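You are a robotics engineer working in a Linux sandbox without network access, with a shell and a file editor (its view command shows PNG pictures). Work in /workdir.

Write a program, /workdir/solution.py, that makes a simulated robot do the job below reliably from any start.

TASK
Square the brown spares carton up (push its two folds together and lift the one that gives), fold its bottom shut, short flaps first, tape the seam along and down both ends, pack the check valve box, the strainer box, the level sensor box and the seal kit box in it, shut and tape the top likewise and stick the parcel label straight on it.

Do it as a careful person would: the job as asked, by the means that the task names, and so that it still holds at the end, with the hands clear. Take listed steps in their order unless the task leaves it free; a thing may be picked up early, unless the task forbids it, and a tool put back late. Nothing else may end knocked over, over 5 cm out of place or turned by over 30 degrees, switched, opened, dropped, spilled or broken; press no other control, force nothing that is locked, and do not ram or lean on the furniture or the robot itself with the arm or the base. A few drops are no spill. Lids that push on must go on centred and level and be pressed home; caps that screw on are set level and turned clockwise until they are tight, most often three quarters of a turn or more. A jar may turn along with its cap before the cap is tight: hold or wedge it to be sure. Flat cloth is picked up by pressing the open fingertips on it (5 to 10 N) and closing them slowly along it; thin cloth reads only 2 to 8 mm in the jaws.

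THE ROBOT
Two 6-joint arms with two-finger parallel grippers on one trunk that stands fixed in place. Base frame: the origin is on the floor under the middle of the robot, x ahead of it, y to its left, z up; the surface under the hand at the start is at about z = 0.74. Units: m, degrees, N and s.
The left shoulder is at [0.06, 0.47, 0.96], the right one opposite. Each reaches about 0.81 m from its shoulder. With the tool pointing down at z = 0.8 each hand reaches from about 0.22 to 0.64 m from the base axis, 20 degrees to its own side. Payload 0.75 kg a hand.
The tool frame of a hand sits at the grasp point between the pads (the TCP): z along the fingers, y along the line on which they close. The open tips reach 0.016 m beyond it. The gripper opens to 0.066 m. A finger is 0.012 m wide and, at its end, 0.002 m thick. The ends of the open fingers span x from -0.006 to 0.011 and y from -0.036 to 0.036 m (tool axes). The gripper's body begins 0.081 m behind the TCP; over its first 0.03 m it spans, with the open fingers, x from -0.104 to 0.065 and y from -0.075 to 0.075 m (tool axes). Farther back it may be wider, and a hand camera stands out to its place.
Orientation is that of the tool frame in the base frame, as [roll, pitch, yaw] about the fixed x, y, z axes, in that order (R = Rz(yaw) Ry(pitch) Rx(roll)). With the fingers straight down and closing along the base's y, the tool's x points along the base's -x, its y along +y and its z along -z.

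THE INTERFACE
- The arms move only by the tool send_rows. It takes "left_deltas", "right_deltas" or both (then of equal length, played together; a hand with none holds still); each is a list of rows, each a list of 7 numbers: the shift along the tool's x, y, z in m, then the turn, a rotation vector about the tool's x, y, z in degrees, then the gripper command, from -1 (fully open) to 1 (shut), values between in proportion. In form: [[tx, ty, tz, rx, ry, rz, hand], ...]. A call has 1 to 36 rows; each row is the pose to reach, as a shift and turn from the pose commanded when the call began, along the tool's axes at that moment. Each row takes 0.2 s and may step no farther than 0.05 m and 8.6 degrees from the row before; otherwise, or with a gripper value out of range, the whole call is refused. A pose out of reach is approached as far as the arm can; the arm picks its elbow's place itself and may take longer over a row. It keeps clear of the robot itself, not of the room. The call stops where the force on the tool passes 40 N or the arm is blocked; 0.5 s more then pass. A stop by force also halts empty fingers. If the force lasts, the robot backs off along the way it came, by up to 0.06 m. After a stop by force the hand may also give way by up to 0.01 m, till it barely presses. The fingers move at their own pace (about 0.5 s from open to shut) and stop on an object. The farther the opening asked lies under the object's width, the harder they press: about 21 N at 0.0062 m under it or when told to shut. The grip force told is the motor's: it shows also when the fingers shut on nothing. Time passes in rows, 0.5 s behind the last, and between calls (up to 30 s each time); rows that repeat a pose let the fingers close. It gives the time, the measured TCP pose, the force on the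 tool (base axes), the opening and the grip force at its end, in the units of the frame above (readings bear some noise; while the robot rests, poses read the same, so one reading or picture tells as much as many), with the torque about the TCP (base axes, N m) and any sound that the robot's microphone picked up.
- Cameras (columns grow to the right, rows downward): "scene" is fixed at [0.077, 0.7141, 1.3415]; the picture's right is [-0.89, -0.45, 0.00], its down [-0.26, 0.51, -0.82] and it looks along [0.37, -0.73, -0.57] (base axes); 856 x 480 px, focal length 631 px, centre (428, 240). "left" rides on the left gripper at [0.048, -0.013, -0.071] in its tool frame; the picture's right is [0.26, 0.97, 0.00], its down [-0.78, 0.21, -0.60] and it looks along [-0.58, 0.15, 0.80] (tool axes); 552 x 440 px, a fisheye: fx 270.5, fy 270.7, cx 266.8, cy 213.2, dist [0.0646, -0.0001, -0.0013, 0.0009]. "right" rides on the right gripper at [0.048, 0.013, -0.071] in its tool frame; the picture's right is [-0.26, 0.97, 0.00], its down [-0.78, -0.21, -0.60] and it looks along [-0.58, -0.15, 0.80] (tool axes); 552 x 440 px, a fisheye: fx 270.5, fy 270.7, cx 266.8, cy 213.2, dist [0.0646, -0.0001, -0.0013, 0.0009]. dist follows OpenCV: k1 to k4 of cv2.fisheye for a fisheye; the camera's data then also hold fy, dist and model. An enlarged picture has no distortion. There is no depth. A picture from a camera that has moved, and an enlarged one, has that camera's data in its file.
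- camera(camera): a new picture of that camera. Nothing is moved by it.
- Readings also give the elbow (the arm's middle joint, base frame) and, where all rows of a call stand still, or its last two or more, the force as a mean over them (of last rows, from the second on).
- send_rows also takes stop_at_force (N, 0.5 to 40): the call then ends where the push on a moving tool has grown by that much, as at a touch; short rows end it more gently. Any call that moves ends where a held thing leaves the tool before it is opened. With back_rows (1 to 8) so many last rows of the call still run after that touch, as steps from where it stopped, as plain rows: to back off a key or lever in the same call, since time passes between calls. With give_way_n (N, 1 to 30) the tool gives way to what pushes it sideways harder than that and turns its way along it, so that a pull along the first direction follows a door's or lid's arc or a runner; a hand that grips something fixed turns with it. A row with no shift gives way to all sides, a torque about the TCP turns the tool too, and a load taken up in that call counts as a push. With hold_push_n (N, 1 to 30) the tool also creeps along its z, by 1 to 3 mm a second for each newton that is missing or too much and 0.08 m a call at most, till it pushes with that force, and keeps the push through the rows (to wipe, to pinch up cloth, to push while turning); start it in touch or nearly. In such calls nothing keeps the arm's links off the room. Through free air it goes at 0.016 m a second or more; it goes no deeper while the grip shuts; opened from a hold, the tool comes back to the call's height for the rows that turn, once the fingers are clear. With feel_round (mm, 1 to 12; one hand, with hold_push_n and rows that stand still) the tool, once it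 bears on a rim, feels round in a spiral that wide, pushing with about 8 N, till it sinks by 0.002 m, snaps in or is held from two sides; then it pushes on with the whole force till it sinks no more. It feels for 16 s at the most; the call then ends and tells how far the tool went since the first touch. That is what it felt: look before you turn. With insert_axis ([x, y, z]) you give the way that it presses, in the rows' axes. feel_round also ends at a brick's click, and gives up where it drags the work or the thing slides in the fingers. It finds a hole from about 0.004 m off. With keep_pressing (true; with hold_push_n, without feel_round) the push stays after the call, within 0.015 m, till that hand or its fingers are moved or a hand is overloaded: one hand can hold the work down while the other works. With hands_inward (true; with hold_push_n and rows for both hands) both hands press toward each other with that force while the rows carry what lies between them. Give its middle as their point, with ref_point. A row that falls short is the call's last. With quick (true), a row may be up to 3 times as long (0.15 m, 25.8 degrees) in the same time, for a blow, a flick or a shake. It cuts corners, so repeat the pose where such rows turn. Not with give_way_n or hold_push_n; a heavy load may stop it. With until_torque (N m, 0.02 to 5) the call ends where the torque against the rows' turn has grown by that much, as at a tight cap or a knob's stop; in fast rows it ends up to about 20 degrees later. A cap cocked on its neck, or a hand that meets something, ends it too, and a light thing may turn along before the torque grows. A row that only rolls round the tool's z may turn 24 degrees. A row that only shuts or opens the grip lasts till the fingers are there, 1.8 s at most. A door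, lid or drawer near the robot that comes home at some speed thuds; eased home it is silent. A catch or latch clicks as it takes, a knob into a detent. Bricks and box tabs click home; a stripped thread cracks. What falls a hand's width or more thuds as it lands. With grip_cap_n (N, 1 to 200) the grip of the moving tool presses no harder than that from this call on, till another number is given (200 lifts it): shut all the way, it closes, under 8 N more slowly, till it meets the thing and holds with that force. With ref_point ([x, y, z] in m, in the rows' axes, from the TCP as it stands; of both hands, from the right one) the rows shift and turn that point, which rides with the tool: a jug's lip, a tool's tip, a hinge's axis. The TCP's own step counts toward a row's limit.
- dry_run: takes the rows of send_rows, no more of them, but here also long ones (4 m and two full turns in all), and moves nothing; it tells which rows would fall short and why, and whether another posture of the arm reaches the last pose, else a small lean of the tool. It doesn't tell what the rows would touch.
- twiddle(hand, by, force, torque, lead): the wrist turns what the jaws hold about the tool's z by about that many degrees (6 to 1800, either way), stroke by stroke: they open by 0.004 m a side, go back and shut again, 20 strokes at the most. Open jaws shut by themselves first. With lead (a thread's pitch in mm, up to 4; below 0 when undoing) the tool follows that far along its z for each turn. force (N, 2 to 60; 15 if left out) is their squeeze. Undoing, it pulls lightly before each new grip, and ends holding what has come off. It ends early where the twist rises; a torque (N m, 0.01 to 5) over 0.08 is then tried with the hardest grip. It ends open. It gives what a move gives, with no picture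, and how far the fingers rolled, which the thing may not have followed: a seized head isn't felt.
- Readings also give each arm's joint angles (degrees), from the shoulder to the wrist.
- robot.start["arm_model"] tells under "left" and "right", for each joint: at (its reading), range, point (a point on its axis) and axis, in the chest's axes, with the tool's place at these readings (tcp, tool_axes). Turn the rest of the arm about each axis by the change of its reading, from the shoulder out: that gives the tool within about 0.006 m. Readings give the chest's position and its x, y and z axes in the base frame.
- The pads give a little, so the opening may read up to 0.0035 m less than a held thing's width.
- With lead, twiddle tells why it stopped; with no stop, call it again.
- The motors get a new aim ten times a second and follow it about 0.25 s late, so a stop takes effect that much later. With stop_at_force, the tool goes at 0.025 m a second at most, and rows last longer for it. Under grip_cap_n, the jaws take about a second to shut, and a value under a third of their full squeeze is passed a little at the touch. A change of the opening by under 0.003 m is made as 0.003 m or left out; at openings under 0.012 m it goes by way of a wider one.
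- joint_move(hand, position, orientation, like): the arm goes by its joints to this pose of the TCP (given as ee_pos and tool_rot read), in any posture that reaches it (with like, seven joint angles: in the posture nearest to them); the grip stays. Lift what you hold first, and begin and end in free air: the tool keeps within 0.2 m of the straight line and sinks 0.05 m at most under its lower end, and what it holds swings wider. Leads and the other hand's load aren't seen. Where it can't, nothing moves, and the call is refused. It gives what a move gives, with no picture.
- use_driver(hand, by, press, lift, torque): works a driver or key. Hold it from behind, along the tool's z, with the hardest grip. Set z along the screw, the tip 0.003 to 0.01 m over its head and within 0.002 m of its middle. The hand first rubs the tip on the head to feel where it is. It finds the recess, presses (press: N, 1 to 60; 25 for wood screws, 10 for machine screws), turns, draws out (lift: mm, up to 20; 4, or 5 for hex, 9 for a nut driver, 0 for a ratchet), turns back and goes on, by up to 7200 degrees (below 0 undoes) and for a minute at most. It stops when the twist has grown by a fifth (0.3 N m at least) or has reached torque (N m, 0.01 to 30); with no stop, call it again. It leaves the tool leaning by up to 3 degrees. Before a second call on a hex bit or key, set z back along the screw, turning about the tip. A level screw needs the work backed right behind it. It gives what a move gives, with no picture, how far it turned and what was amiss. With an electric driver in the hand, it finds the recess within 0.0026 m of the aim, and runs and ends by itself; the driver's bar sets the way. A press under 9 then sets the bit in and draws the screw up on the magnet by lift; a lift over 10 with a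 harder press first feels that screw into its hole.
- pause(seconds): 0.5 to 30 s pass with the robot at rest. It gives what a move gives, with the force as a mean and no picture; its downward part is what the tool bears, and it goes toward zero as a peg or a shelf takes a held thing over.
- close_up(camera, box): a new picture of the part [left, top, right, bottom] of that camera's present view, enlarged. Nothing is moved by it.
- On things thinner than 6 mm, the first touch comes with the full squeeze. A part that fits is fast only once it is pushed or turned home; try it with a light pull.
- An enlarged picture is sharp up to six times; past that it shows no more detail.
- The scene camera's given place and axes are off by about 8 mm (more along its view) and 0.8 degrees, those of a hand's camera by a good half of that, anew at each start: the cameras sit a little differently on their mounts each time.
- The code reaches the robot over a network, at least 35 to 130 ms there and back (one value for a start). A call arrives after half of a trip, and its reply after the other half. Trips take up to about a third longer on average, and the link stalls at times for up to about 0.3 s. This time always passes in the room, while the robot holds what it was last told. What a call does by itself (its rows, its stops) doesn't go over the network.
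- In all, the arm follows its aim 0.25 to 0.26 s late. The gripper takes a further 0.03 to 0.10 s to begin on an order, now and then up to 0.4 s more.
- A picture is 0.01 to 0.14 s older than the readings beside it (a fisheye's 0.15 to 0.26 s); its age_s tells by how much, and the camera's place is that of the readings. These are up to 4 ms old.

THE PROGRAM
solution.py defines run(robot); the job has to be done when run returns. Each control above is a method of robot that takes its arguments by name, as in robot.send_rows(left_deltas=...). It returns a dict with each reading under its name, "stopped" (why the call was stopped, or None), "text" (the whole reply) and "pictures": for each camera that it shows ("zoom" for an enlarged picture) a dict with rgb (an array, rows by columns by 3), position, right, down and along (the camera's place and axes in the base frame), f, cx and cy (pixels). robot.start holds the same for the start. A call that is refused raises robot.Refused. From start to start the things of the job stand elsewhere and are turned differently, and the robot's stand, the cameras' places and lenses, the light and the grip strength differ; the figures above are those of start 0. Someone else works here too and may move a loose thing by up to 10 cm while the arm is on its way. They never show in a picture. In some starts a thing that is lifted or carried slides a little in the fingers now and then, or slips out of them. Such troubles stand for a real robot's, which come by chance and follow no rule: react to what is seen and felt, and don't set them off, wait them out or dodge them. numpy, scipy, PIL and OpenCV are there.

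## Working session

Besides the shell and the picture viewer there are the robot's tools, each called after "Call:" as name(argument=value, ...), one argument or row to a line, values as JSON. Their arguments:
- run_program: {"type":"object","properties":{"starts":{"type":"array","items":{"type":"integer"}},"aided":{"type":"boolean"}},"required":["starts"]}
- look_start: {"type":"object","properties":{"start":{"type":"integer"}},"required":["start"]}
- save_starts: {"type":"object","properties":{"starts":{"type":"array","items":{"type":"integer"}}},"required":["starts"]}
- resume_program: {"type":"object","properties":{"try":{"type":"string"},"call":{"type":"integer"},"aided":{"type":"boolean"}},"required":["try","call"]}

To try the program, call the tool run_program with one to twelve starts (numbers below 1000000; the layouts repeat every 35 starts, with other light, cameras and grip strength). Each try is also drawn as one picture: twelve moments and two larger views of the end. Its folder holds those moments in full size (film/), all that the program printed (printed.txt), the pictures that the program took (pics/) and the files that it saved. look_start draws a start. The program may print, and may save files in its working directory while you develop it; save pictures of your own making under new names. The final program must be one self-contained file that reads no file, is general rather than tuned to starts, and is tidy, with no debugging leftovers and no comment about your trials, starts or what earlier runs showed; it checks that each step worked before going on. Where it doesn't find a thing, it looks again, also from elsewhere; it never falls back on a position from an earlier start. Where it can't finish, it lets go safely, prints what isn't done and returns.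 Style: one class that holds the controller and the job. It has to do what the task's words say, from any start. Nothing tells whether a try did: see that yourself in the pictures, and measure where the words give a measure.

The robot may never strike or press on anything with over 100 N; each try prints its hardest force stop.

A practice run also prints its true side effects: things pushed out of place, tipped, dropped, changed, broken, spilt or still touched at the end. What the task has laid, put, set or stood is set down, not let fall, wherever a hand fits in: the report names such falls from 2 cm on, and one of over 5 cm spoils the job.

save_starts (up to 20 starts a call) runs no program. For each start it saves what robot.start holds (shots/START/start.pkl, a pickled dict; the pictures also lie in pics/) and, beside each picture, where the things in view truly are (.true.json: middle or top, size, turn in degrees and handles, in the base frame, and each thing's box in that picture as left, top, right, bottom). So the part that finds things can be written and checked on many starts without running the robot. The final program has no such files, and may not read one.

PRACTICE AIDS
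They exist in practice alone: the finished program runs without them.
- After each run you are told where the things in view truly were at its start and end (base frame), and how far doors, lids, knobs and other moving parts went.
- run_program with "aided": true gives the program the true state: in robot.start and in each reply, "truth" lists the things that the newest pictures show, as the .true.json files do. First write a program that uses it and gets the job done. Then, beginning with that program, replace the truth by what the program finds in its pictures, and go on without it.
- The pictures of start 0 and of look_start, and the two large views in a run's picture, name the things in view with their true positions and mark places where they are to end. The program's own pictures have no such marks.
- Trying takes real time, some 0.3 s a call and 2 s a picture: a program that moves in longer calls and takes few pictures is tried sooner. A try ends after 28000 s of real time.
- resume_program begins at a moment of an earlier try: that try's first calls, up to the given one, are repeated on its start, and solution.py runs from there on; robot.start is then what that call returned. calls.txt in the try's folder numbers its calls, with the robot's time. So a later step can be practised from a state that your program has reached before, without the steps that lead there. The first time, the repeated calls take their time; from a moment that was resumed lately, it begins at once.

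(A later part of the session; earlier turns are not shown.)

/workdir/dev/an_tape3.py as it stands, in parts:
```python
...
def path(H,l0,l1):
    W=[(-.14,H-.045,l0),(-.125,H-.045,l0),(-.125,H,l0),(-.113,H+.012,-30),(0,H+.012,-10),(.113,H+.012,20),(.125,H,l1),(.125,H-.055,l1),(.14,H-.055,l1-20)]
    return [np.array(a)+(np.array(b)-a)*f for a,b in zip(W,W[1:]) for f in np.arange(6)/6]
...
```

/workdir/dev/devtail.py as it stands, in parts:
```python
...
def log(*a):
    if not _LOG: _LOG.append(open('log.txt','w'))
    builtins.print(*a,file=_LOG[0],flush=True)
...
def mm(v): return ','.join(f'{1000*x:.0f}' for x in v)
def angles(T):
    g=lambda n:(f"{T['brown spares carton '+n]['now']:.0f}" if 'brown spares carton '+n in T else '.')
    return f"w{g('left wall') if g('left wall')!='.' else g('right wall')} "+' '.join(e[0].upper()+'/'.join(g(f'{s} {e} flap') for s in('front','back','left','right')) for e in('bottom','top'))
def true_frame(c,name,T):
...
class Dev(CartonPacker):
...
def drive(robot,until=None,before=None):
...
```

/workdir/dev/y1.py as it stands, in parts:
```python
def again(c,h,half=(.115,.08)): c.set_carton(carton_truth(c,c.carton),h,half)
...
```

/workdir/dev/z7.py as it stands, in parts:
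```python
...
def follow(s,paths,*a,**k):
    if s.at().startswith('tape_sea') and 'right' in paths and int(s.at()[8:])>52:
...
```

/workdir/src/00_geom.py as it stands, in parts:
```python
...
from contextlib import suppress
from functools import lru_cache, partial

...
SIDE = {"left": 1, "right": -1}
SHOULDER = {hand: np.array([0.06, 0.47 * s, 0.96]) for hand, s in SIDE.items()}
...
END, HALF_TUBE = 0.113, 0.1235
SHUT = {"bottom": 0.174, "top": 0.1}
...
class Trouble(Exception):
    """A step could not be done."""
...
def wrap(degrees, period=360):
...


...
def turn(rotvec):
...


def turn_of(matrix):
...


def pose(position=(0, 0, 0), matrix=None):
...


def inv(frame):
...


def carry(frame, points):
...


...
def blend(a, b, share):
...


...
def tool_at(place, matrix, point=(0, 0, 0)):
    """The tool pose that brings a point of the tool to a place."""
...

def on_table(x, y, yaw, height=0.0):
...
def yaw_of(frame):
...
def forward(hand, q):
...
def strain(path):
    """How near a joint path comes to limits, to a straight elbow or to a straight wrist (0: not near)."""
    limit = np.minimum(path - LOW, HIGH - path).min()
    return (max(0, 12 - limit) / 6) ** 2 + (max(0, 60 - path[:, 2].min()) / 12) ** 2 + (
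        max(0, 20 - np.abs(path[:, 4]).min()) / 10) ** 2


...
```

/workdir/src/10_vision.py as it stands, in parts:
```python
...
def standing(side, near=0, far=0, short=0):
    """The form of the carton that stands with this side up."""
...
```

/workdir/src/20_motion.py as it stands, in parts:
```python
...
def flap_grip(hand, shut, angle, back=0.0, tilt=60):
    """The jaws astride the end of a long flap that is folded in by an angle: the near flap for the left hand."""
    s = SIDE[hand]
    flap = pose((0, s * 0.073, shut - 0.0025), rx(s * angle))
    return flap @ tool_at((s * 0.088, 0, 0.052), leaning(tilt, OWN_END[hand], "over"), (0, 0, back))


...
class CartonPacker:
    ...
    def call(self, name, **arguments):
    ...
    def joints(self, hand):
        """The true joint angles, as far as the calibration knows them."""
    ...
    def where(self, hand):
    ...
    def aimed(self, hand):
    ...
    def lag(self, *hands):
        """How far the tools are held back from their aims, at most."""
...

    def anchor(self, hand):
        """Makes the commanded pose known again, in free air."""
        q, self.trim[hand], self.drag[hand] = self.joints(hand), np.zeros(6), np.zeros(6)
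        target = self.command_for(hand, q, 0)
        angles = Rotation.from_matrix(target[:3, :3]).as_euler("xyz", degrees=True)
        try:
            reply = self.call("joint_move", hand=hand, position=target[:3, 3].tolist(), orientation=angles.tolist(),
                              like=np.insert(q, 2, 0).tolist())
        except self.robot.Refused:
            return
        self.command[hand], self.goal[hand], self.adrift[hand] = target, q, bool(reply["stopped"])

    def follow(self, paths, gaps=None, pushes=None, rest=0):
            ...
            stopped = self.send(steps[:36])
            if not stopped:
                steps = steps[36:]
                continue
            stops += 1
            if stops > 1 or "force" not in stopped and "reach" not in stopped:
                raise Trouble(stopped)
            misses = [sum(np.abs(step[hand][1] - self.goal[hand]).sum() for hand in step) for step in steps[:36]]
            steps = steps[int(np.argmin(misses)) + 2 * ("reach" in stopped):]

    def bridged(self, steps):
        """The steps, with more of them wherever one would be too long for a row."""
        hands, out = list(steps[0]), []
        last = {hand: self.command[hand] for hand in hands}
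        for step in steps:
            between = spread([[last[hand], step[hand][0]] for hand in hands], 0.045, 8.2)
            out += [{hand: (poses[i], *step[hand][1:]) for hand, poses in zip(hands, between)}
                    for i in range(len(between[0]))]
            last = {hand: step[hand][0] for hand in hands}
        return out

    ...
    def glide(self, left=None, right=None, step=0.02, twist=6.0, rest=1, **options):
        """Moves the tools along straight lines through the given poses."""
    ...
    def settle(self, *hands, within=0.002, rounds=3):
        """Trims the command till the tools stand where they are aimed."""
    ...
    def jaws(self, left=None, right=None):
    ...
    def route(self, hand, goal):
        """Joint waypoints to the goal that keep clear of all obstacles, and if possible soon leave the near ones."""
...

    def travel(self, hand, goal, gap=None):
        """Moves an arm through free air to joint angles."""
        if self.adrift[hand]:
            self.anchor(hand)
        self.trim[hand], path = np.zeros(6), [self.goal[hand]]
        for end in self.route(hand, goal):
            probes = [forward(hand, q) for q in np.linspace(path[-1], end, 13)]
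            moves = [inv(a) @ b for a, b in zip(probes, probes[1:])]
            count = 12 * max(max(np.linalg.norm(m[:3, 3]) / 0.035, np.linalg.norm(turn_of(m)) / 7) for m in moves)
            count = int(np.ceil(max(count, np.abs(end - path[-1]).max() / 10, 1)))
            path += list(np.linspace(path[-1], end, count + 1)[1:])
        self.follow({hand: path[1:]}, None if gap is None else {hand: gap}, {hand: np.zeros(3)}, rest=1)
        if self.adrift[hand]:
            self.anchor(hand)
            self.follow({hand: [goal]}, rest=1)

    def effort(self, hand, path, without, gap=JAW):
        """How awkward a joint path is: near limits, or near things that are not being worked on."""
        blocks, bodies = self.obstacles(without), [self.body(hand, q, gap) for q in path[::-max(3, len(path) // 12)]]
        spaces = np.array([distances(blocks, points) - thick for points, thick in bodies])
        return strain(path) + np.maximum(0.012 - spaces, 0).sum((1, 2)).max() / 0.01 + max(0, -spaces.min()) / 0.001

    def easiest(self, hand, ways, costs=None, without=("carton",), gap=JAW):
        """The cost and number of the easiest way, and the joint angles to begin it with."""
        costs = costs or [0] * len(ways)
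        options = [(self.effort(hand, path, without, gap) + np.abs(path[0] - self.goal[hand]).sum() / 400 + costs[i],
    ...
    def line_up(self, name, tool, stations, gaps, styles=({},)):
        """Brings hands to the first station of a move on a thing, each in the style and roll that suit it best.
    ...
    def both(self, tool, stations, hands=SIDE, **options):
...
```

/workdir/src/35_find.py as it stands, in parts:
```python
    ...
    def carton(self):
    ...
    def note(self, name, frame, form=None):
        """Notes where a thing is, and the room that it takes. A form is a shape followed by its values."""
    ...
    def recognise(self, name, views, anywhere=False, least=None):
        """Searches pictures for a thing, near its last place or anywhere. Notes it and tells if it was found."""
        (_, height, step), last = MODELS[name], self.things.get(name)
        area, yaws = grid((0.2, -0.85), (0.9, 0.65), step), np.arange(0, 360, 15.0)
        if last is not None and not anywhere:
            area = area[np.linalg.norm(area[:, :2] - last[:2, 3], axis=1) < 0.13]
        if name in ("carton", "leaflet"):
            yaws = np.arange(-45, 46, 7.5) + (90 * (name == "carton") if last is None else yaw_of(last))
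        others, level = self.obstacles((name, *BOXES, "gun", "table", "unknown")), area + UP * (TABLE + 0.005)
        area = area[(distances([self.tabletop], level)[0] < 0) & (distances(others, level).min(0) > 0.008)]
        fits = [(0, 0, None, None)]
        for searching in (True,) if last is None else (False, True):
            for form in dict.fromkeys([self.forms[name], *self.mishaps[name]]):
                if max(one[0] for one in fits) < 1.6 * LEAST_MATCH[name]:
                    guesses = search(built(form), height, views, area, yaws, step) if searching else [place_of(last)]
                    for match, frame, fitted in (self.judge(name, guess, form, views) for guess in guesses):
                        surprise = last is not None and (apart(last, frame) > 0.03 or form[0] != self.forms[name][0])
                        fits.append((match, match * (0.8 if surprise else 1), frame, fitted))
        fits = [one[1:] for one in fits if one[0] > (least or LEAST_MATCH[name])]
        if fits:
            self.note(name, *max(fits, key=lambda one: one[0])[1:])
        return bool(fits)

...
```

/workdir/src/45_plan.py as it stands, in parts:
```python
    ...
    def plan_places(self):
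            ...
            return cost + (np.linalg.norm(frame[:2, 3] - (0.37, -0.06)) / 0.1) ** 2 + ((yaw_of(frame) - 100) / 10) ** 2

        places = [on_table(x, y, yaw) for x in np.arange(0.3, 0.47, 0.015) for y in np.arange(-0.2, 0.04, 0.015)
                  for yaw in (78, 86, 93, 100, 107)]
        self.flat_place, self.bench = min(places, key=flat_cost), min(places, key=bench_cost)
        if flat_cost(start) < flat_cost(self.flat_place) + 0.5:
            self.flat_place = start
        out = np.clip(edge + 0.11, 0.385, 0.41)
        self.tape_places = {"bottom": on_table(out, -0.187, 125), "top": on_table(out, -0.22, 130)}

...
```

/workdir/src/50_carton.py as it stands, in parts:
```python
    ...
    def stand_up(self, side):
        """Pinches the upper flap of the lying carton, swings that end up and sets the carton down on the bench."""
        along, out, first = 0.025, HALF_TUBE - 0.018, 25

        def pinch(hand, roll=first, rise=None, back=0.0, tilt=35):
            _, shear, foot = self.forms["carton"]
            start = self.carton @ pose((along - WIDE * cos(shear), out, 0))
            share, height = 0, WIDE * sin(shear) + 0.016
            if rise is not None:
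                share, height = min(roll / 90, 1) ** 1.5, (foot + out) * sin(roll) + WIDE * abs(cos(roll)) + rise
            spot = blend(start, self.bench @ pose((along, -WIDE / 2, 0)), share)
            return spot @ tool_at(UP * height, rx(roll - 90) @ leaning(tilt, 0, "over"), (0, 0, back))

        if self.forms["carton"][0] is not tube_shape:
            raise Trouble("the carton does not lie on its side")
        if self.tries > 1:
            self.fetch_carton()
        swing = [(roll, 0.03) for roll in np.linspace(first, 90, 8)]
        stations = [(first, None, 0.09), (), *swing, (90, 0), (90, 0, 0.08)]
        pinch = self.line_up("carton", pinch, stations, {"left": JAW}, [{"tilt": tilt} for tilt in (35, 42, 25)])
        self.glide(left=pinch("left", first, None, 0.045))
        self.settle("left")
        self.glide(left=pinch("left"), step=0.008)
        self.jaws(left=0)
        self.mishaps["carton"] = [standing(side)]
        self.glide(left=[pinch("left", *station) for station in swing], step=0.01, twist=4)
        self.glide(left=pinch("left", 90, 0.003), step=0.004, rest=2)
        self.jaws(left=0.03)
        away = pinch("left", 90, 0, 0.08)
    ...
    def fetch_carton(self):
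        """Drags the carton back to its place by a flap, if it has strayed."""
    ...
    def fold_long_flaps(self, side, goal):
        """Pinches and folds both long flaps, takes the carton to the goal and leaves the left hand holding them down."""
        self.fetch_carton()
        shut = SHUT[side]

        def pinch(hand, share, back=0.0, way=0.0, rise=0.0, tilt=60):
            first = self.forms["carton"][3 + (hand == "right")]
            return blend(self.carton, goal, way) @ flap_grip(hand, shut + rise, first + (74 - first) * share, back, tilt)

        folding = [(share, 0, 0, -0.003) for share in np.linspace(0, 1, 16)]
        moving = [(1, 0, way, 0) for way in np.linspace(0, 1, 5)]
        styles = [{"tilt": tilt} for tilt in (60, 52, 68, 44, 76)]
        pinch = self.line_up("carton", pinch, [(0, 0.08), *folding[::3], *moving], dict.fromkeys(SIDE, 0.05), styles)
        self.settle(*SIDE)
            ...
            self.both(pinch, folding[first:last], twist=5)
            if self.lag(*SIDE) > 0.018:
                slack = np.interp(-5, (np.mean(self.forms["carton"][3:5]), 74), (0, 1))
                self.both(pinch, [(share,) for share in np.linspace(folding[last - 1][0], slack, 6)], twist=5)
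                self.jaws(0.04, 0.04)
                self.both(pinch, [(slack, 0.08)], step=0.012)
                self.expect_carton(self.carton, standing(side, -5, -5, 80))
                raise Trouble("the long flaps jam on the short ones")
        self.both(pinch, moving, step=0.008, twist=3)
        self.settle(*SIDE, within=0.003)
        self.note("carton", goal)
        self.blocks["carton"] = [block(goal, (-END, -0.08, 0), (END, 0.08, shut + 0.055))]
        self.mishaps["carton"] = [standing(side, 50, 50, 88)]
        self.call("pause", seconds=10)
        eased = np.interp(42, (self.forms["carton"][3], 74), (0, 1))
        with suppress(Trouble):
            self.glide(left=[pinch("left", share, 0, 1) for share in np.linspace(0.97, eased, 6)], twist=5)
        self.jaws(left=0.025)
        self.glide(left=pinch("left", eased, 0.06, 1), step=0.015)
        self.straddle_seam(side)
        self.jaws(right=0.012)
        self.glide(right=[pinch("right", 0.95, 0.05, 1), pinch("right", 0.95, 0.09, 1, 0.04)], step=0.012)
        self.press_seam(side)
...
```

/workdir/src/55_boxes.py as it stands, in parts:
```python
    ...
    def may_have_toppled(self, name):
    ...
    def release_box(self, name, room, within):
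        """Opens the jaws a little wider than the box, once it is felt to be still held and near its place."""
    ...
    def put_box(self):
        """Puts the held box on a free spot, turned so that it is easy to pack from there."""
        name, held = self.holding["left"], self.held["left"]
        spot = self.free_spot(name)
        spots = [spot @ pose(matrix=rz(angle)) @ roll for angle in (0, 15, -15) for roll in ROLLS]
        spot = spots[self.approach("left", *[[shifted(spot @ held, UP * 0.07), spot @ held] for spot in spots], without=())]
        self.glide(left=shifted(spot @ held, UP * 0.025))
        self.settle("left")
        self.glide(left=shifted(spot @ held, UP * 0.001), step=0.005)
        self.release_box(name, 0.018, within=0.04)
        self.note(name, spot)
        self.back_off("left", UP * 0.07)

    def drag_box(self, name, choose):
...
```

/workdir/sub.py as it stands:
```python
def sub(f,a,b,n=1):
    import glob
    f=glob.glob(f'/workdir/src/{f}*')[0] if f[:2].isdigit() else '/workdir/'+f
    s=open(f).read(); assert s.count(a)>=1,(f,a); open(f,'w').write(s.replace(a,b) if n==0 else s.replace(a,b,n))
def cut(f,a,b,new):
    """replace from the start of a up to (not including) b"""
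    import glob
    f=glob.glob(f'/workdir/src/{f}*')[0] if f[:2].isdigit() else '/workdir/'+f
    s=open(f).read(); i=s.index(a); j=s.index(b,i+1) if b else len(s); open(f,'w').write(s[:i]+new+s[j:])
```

```bash
cd /workdir && cp -r src old/src_0930 && cat > tmp/e27.py <<'EOF'
from sub import *
# singular wrist
sub('00','''    return (max(0, 12 - limit) / 6) ** 2 + (max(0, 60 - path[:, 2].min()) / 12) ** 2 + (
        max(0, 20 - np.abs(path[:, 4]).min()) / 10) ** 2
''','''    elbow, wrist = path[:, 2].min(), np.abs(path[:, 4]).min()
    return sum(max(0, lack) ** 2 for lack in ((12 - limit) / 6, (60 - elbow) / 12, (20 - wrist) / 10, (9 - wrist) / 2))
''')
sub('20','''    def anchor(self, hand):
        """Makes the commanded pose known again, in free air."""
        q, self.trim[hand], self.drag[hand] = self.joints(hand), np.zeros(6), np.zeros(6)
''','''    def anchor(self, hand, q):
        """Goes to nearby joint angles by the joints, in free air. This makes the commanded pose known again."""
        self.trim[hand], self.drag[hand] = np.zeros(6), np.zeros(6)
''')
cut('20','    def travel(self, hand, goal, gap=None):','    def effort(','''    def travel(self, hand, goal, gap=None):
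        """Moves an arm through free air to joint angles. Rows cannot lead it past a straight wrist; joint moves do."""
        if self.adrift[hand]:
            self.anchor(hand, self.joints(hand))
        self.trim[hand], path = np.zeros(6), [self.goal[hand]]
        for end in self.route(hand, goal):
            probes = [forward(hand, q) for q in np.linspace(path[-1], end, 13)]
            moves = [inv(a) @ b for a, b in zip(probes, probes[1:])]
            count = 12 * max(max(np.linalg.norm(m[:3, 3]) / 0.035, np.linalg.norm(turn_of(m)) / 7) for m in moves)
            count = int(np.ceil(max(count, np.abs(end - path[-1]).max() / 10, 1)))
            path += list(np.linspace(path[-1], end, count + 1)[1:])
        options = {"gaps": None if gap is None else {hand: gap}, "pushes": {hand: np.zeros(3)}, "rest": 1}
        for straight, steps in groupby(zip(path, path[1:]), lambda step: min(abs(q[4]) for q in step) < 7):
            part = [q for _, q in steps]
            if straight:
                for q in part[::-4][::-1]:
                    self.anchor(hand, q)
            else:
                self.follow({hand: part}, **options)
        if self.adrift[hand]:
            self.anchor(hand, self.joints(hand))
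        if straight or (self.goal[hand] != goal).any():
            self.follow({hand: [goal]}, **options)

''')
sub('00','from functools import','from itertools import groupby\nfrom functools import')
# slower after a stop
sub('20','''            steps = steps[int(np.argmin(misses)) + 2 * ("reach" in stopped):]
''','''            steps = steps[int(np.argmin(misses)) + 2 * ("reach" in stopped):]
            steps[:6] = self.bridged(steps[:6], 0.004, 1.5) if steps else []
''')
sub('20','''    def bridged(self, steps):
        """The steps, with more of them wherever one would be too long for a row."""''','''    def bridged(self, steps, shift=0.045, twist=8.2):
        """The steps, with more of them wherever one would be too long."""''')
sub('20','for hand in hands], 0.045, 8.2)','for hand in hands], shift, twist)')
# long flaps
sub('20','tool_at((s * 0.088, 0, 0.052)','tool_at((s * 0.096, 0, 0.048)')
cut('50','        shut = SHUT[side]\n\n        def pinch(hand, share','        self.both(pinch, moving, step=0.008, twist=3)','''        shut, last = SHUT[side], 71

        def pinch(hand, share, back=0.0, way=0.0, rise=0.0, tilt=60):
            first = self.forms["carton"][3 + (hand == "right")]
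            return blend(self.carton, goal, way) @ flap_grip(hand, shut + rise, first + (last - first) * share, back, tilt)

        def gives(stations):
            with suppress(Trouble):
                self.both(pinch, stations, twist=5)
                return self.lag(*SIDE) < 0.02

        folding = [(share, 0, 0, -0.002) for share in np.linspace(0, 1, 16)]
        moving = [(1, 0, way, 0) for way in np.linspace(0, 1, 5)]
        styles = [{"tilt": tilt} for tilt in (60, 68, 52, 76, 44)]
        pinch = self.line_up("carton", pinch, [(0, 0.08), *folding[::3], *moving], dict.fromkeys(SIDE, 0.05), styles)
        self.settle(*SIDE)
        self.both(pinch, [(0,)], step=0.01)
        self.settle(*SIDE)
        self.jaws(0, 0)
        self.mishaps["carton"] = [standing(side, *pair, 85) for pair in ((-5, -5), (30, 30), (35, 5), (5, 35))]
        for stations in (folding[:7], folding[7:10], folding[10:12], folding[12:]):
            if not gives(stations):
                slack = np.interp(-5, (np.mean(self.forms["carton"][3:5]), last), (0, 1))
                gives([(share,) for share in np.linspace(max(stations[0][0], slack), slack, 6)])
                self.jaws(0.04, 0.04)
                self.both(pinch, [(slack, 0.08)], step=0.012)
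                self.note("carton", self.carton, self.mishaps["carton"][0])
                raise Trouble("the long flaps jam")
''')
sub('50','eased = np.interp(42, (self.forms["carton"][3], 74), (0, 1))','eased = np.interp(41, (self.forms["carton"][3], last), (0, 1))')
sub('35','form[0] != self.forms[name][0])','form != self.forms[name])')
# stand-up from far
sub('50','''        along, out, first = 0.025, HALF_TUBE - 0.018, 25
''','''        far = np.linalg.norm((self.carton[:3, 3] - SHOULDER["left"])[:2]) > 0.66
        along, out, first = 0.06 if far else 0.025, HALF_TUBE - 0.018, 25
''')
sub('50','''[{"tilt": tilt} for tilt in (35, 42, 25)])
        self.glide(left=pinch("left", first''','''[{"tilt": tilt + 8 * far} for tilt in (35, 42, 25)])
        self.glide(left=pinch("left", first''')
sub('50','''        if self.tries > 1:
            self.fetch_carton()
''','''        if self.tries > 1:
            with suppress(Trouble):
                self.fetch_carton()
''')
sub('45','"bottom": on_table(out, -0.187, 125)','"bottom": on_table(out, -0.205, 126)')
sub('55','''        self.release_box(name, 0.018, within=0.04)
        self.note(name, spot)
''','''        self.release_box(name, 0.018, within=0.04)
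        self.note(name, spot)
        self.may_have_toppled(name)
''')
EOF
PYTHONPATH=. python3 tmp/e27.py; sed -n 1,16p src/00_geom.py; grep -n "def box_shape" -A16 src/10_vision.py; grep -n "^BOXES" -A3 src/00_geom.py; grep -n "^MODELS" -A6 src/10_vision.py; grep -n "def standing(" -A8 src/10_vision.py
```

```text
"""Erects, tapes, packs and labels a carton with two soft arms."""
from contextlib import suppress
from itertools import groupby
from functools import lru_cache, partial

import cv2
import numpy as np
from scipy.ndimage import gaussian_filter1d
from scipy.spatial.distance import cdist
from scipy.spatial.transform import Rotation

TABLE = 0.74
PLATE = 0.84
UP = np.array([0.0, 0.0, 1.0])
SIDE = {"left": 1, "right": -1}
SHOULDER = {hand: np.array([0.06, 0.47 * s, 0.96]) for hand, s in SIDE.items()}
296:def box_shape(name, toppled=False):
297-    half = np.array(BOXES[name]) * 500
298-    x, y, z = half
299-    body, *prints = {"check valve": ["green", ("white", -24, -14.5, 20, 14.5), ("cream", 25, -y, 31, y)],
300-                     "strainer": ["orange"],
301-                     "level sensor": ["navy", ("dark", -x, -y, -5, y)],
302-                     "seal kit": ["yellow", ("white", -26, -20.5, 26, -7), ("orange", -17, 2, 17, 9)]}[name]
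303-    frame = pose((0, 0, y / 1000), rx(90)) if toppled else pose((0, 0, z / 1000))
304-    return [part(body, -half, half, frame)] + [
305-        part(colour, (a, b, z), (c, d, z + 0.2), frame) for colour, a, b, c, d in prints]
306-
307-
308-def disc(colour, radius, low, high, frame):
309-    return [part(colour, (-radius, -radius * 0.2, low), (radius, radius * 0.2, high), frame @ pose(matrix=rz(angle)))
310-            for angle in np.arange(0, 180, 22.5)]
311-
312-
44:BOXES = {"check valve": (0.07, 0.045, 0.035), "strainer": (0.06, 0.04, 0.04),
45-         "level sensor": (0.08, 0.04, 0.03), "seal kit": (0.055, 0.045, 0.028)}
46-SLOTS = {"check valve": (0.007, -0.029), "strainer": (0.012, 0.031),
47-         "level sensor": (-0.065, 0.032), "seal kit": (-0.066, -0.03)}
343:MODELS = {"carton": (flat_shape, 0, 0.025), "leaflet": (leaflet_shape, 0, 0.025),
344-          "label": (feeder_shape, LABEL_HEIGHT, 0.018), "gun": (gun_shape, GUN_HEIGHT, 0.014),
345-          **{name: (partial(box_shape, name), 0, 0.009) for name in BOXES}}
346-LEAST_MATCH = {**dict.fromkeys(MODELS, 0.33), "gun": 0.38, "strainer": 0.22, "seal kit": 0.2}
347-FORM_LEEWAY = {tube_shape: (12, 0.0001), standing_shape: (0.0001, 3, 6, 6, 5)}
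348-
349-# The room that things take, where that is not the block round their shape.
291:def standing(side, near=0, far=0, short=0):
292-    """The form of the carton that stands with this side up."""
293-    return standing_shape, SHUT[side], 0, near, far, short
294-
295-
296-def box_shape(name, toppled=False):
297-    half = np.array(BOXES[name]) * 500
298-    x, y, z = half
299-    body, *prints = {"check valve": ["green", ("white", -24, -14.5, 20, 14.5), ("cream", 25, -y, 31, y)],
```

```bash
cd /workdir && python3 - <<'EOF'
from sub import *
sub('00','from itertools import groupby\nfrom functools import lru_cache, partial\n','from functools import lru_cache, partial\nfrom itertools import groupby\n')
EOF
cat > dev/z7.py <<'EOF'
_g=Dev.glide
def glide(s,*a,**k):
    f=sys._getframe(1)
    if f.f_code.co_name=='pack' and f.f_locals['name'] in('level sensor','seal kit') and k.get('step')in(.01,.005) and not MOCK:
        A,B=s.aimed('left'),k['left']
        for u in (.25,.5,.75,1):
            _g(s,left=blend2(A,B,u),step=k['step']); r=s.call('camera',camera='left'); t=s.T.get(f.f_locals['name']+' box'); F=true_frame(s,'carton',s.T) if 'brown spares carton' in s.T else s.carton
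            log(f' <{s.n}>','aim',mm(carry(inv(s.carton),s.aimed('left')[:3,3])),'e',mm((s.where('left')-s.aimed('left'))[:3,3]@s.carton[:3,:3]),t and ('box',mm(carry(inv(F),t['centre'])),t['tilt'],round(wrap(t['yaw']-yaw_of(F),180))),[(n[:3],mm(carry(inv(F),s.T[n+' box']['centre']))) for n in('strainer','check valve') if n+' box' in s.T],angles(s.T))
    else: _g(s,*a,**k)
def blend2(A,B,u):
    d=inv(A)@B; return A@pose(d[:3,3]*u,turn(turn_of(d)*u))
Dev.glide=glide
def run(robot): drive(robot,'pack')
EOF
./mk dev/z7.py 067_start102 splay; OMP_NUM_THREADS=1 timeout 100 python3 dev/mock.py 33
```

```text
resume call 304
33 ok t=142
```

Call:
resume_program(
  try="067_start102",
  call=304,
  aided=true,
)

```text
start 102: the program ran to its end; ended at 894 s after 107 calls; force stops 0; side effects: none; picture: runs/068_start102/film.png
truly, at the start (base frame, m): check valve box middle [0.339, -0.056, 0.757], turned 148.0 degrees; brown spares carton inside top [0.458, -0.214, 0.818], turned -102.0 degrees; strainer box middle [0.445, 0.133, 0.76], turned -38.0 degrees; level sensor box middle [0.432, 0.035, 0.755], turned 4.0 degrees; seal kit box middle [0.343, 0.179, 0.754], turned -126.0 degrees; parcel label middle [0.537, 0.104, 0.815], turned -92.0 degrees; brown spares carton left bottom flap middle [0.426, -0.171, 0.748], turned to 0.0 degrees (shut 90.0, open 0.0); brown spares carton front bottom flap middle [0.414, -0.204, 0.742], turned to 0.0 degrees (shut 90.0, open 0.0); brown spares carton back bottom flap middle [0.382, -0.351, 0.751], turned to 0.0 degrees (shut 90.0, open 0.0); brown spares carton left wall middle [0.506, -0.189, 0.748], turned to 2.0 degrees (shut 90.0, open 0.0); brown spares carton right bottom flap middle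 [0.378, -0.386, 0.744], turned to -0.0 degrees (shut 90.0, open 0.0); brown spares carton back wall middle [0.466, -0.369, 0.751], turned to 178.0 degrees (shut 90.0, open 0.0); brown spares carton right wall middle [0.459, -0.404, 0.744], turned to 2.0 degrees (shut 90.0, open 0.0); brown spares carton left top flap middle [0.587, -0.207, 0.748], turned to 0.0 degrees (shut 90.0, open 0.0); brown spares carton front top flap middle [0.583, -0.242, 0.742], turned to 0.0 degrees (shut 90.0, open 0.0); brown spares carton back top flap middle [0.551, -0.388, 0.751], turned to 0.0 degrees (shut 90.0, open 0.0)
truly, at the end (base frame, m): brown spares carton middle [0.434, -0.03, 0.79], turned -80.0 degrees; check valve box middle [0.388, -0.036, 0.763], turned 101.0 degrees; brown spares carton inside top [0.358, -0.044, 0.748], turned -80.0 degrees; strainer box middle [0.324, -0.042, 0.765], turned -80.0 degrees; level sensor box middle [0.333, -0.113, 0.762], turned -80.0 degrees; seal kit box middle [0.4, -0.107, 0.761], turned 100.0 degrees; parcel label middle [0.537, 0.104, 0.815], turned -92.0 degrees; brown spares carton left top flap middle [0.339, 0.064, 0.872], turned to 0.0 degrees (shut 90.0, open 0.0); brown spares carton right top flap middle [0.378, -0.156, 0.872], turned to 0.0 degrees (shut 90.0, open 0.0); brown spares carton back top flap middle [0.257, -0.066, 0.866], turned to -43.2 degrees (shut 90.0, open 0.0); brown spares carton front top flap middle [0.458, -0.026, 0.867], turned to -40.4 degrees (shut 90.0, open 0.0); brown spares carton left wall middle [0.339, 0.064, 0.79], turned to 88.1 degrees (shut 90.0, open 0.0); brown spares carton right wall middle [0.378, -0.156, 0.79], turned to 88.1 degrees (shut 90.0, open 0.0); brown spares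 carton back wall middle [0.283, -0.061, 0.79], turned to 91.9 degrees (shut 90.0, open 0.0); brown spares carton right bottom flap middle [0.37, -0.119, 0.746], turned to 89.8 degrees (shut 90.0, open 0.0); brown spares carton left bottom flap middle [0.347, 0.027, 0.746], turned to 89.8 degrees (shut 90.0, open 0.0)
truly, parts that move: brown spares carton left bottom flap turns from 90 (shut) to 0 (open) degrees: 0 at the start, 0 to 146.9 on the way, 89.8 at the end; brown spares carton front bottom flap turns from 90 (shut) to 0 (open) degrees: 0 at the start, -0.1 to 90.3 on the way, 90.1 at the end; brown spares carton back bottom flap turns from 90 (shut) to 0 (open) degrees: 0 at the start, -13.6 to 90.3 on the way, 89.9 at the end; brown spares carton left wall turns from 90 (shut) to 0 (open) degrees: 2 at the start, 2 to 135 on the way, 88.1 at the end; brown spares carton right bottom flap turns from 90 (shut) to 0 (open) degrees: -0 at the start, -0 to 145.2 on the way, 89.8 at the end; brown spares carton back wall turns from 90 (shut) to 0 (open) degrees: 178 at the start, 45 to 178 on the way, 91.9 at the end; brown spares carton right wall turns from 90 (shut) to 0 (open) degrees: 2 at the start, 2 to 135 on the way, 88.1 at the end; brown spares carton left top flap turns from 90 (shut) to 0 (open) degrees: 0 at the start, 0 to 0 on the way, 0 at the end
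```

```bash
cd /workdir; grep -E "^ <|con |lag rel" runs/068_start102/log.txt | sed 's/ B[./0-9]* / /' | cut -c1-150; ./pm 068_start102 4 0.5 $(grep -E "^ <" runs/068_start102/log.txt | sed 's/ <\([0-9]*\)>.*/\1/' | awk 'NR==4||NR==5||NR==6||NR==8||NR==12||NR==13||NR==14||NR==16')
```

```text
 [311] check con 69 mv -1,0,-0 err 6,-0,-1,0
 lag releas 1
 [330] strai con 57 mv 1,0,0 err -4,-1,-2,0
 lag releas 1
 [348] level con 52/53/9/13 mv 1,0,-0 err -2,4,-3,0
 <360> aim -47,30,133 e 0,-1,0 ('box', '-62,33,127', 11, 0) [('str', '10,33,25'), ('che', '5,-30,23')] w88 T-40/-43/0/0
 <362> aim -47,30,116 e -1,0,-0 ('box', '-63,32,109', 11, 0) [('str', '10,33,25'), ('che', '5,-30,23')] w88 T-40/-43/0/0
 <364> aim -47,30,98 e -1,0,2 ('box', '-63,33,92', 11, -1) [('str', '10,33,25'), ('che', '5,-30,23')] w88 T-40/-43/./0
 <366> aim -47,30,81 e -2,0,2 ('box', '-63,32,76', 11, 0) [('str', '10,33,25'), ('che', '5,-30,23')] w88 T-40/-43/./0
 <369> aim -47,30,71 e -0,1,-1 ('box', '-62,33,64', 11, 0) [('str', '10,33,25'), ('che', '5,-30,23')] w88 T-40/-43/./0
 <371> aim -47,30,61 e -2,1,5 ('box', '-63,32,60', 11, 0) [('str', '8,33,26'), ('che', '5,-30,23')] w88 T-40/-43/./0
 <373> aim -47,30,51 e -4,-0,13 ('box', '-66,33,57', 11, -1) [('str', '6,34,28'), ('che', '5,-30,23')] w88 T-40/-43/./0
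 <375> aim -47,30,41 e -4,1,11 ('box', '-66,34,41', 28, -5) [('str', '9,33,25'), ('che', '5,-30,23')] w88 T-40/-43/./0
 lag releas 12
 [383] seal  con 44 mv -1,-1,0 err 5,-2,-2,1
 <390> aim -48,-29,131 e 0,-0,4 ('box', '-67,-30,131', 11, 0) [('str', '10,33,25'), ('che', '5,-30,23')] w88 T-40/-43/0/0
 <392> aim -48,-29,114 e 1,-0,4 ('box', '-66,-30,113', 11, 0) [('str', '10,33,25'), ('che', '5,-30,23')] w88 T-40/-43/0/0
 <394> aim -48,-29,96 e 0,-1,5 ('box', '-67,-31,96', 11, 0) [('str', '10,33,25'), ('che', '5,-30,23')] w88 T-40/-43/./0
 <396> aim -48,-29,79 e -1,-0,4 ('box', '-67,-31,79', 11, 0) [('str', '10,33,25'), ('che', '5,-30,23')] w88 T-40/-43/./0
 <399> aim -48,-29,69 e 1,2,-2 ('box', '-67,-28,63', 11, 0) [('str', '10,33,25'), ('che', '5,-30,23')] w88 T-40/-43/./0
 <401> aim -48,-29,59 e -1,2,1 ('box', '-68,-29,55', 11, 0) [('str', '10,33,25'), ('che', '5,-30,23')] w88 T-40/-43/./0
 <403> aim -48,-29,49 e -0,2,-0 ('box', '-67,-29,45', 11, 0) [('str', '10,33,25'), ('che', '5,-30,23')] w88 T-40/-43/./0
 <405> aim -48,-29,39 e 0,2,1 ('box', '-67,-29,36', 11, 0) [('str', '10,33,26'), ('che', '5,-30,23')] w88 T-41/-43/./0
 lag releas 2
```

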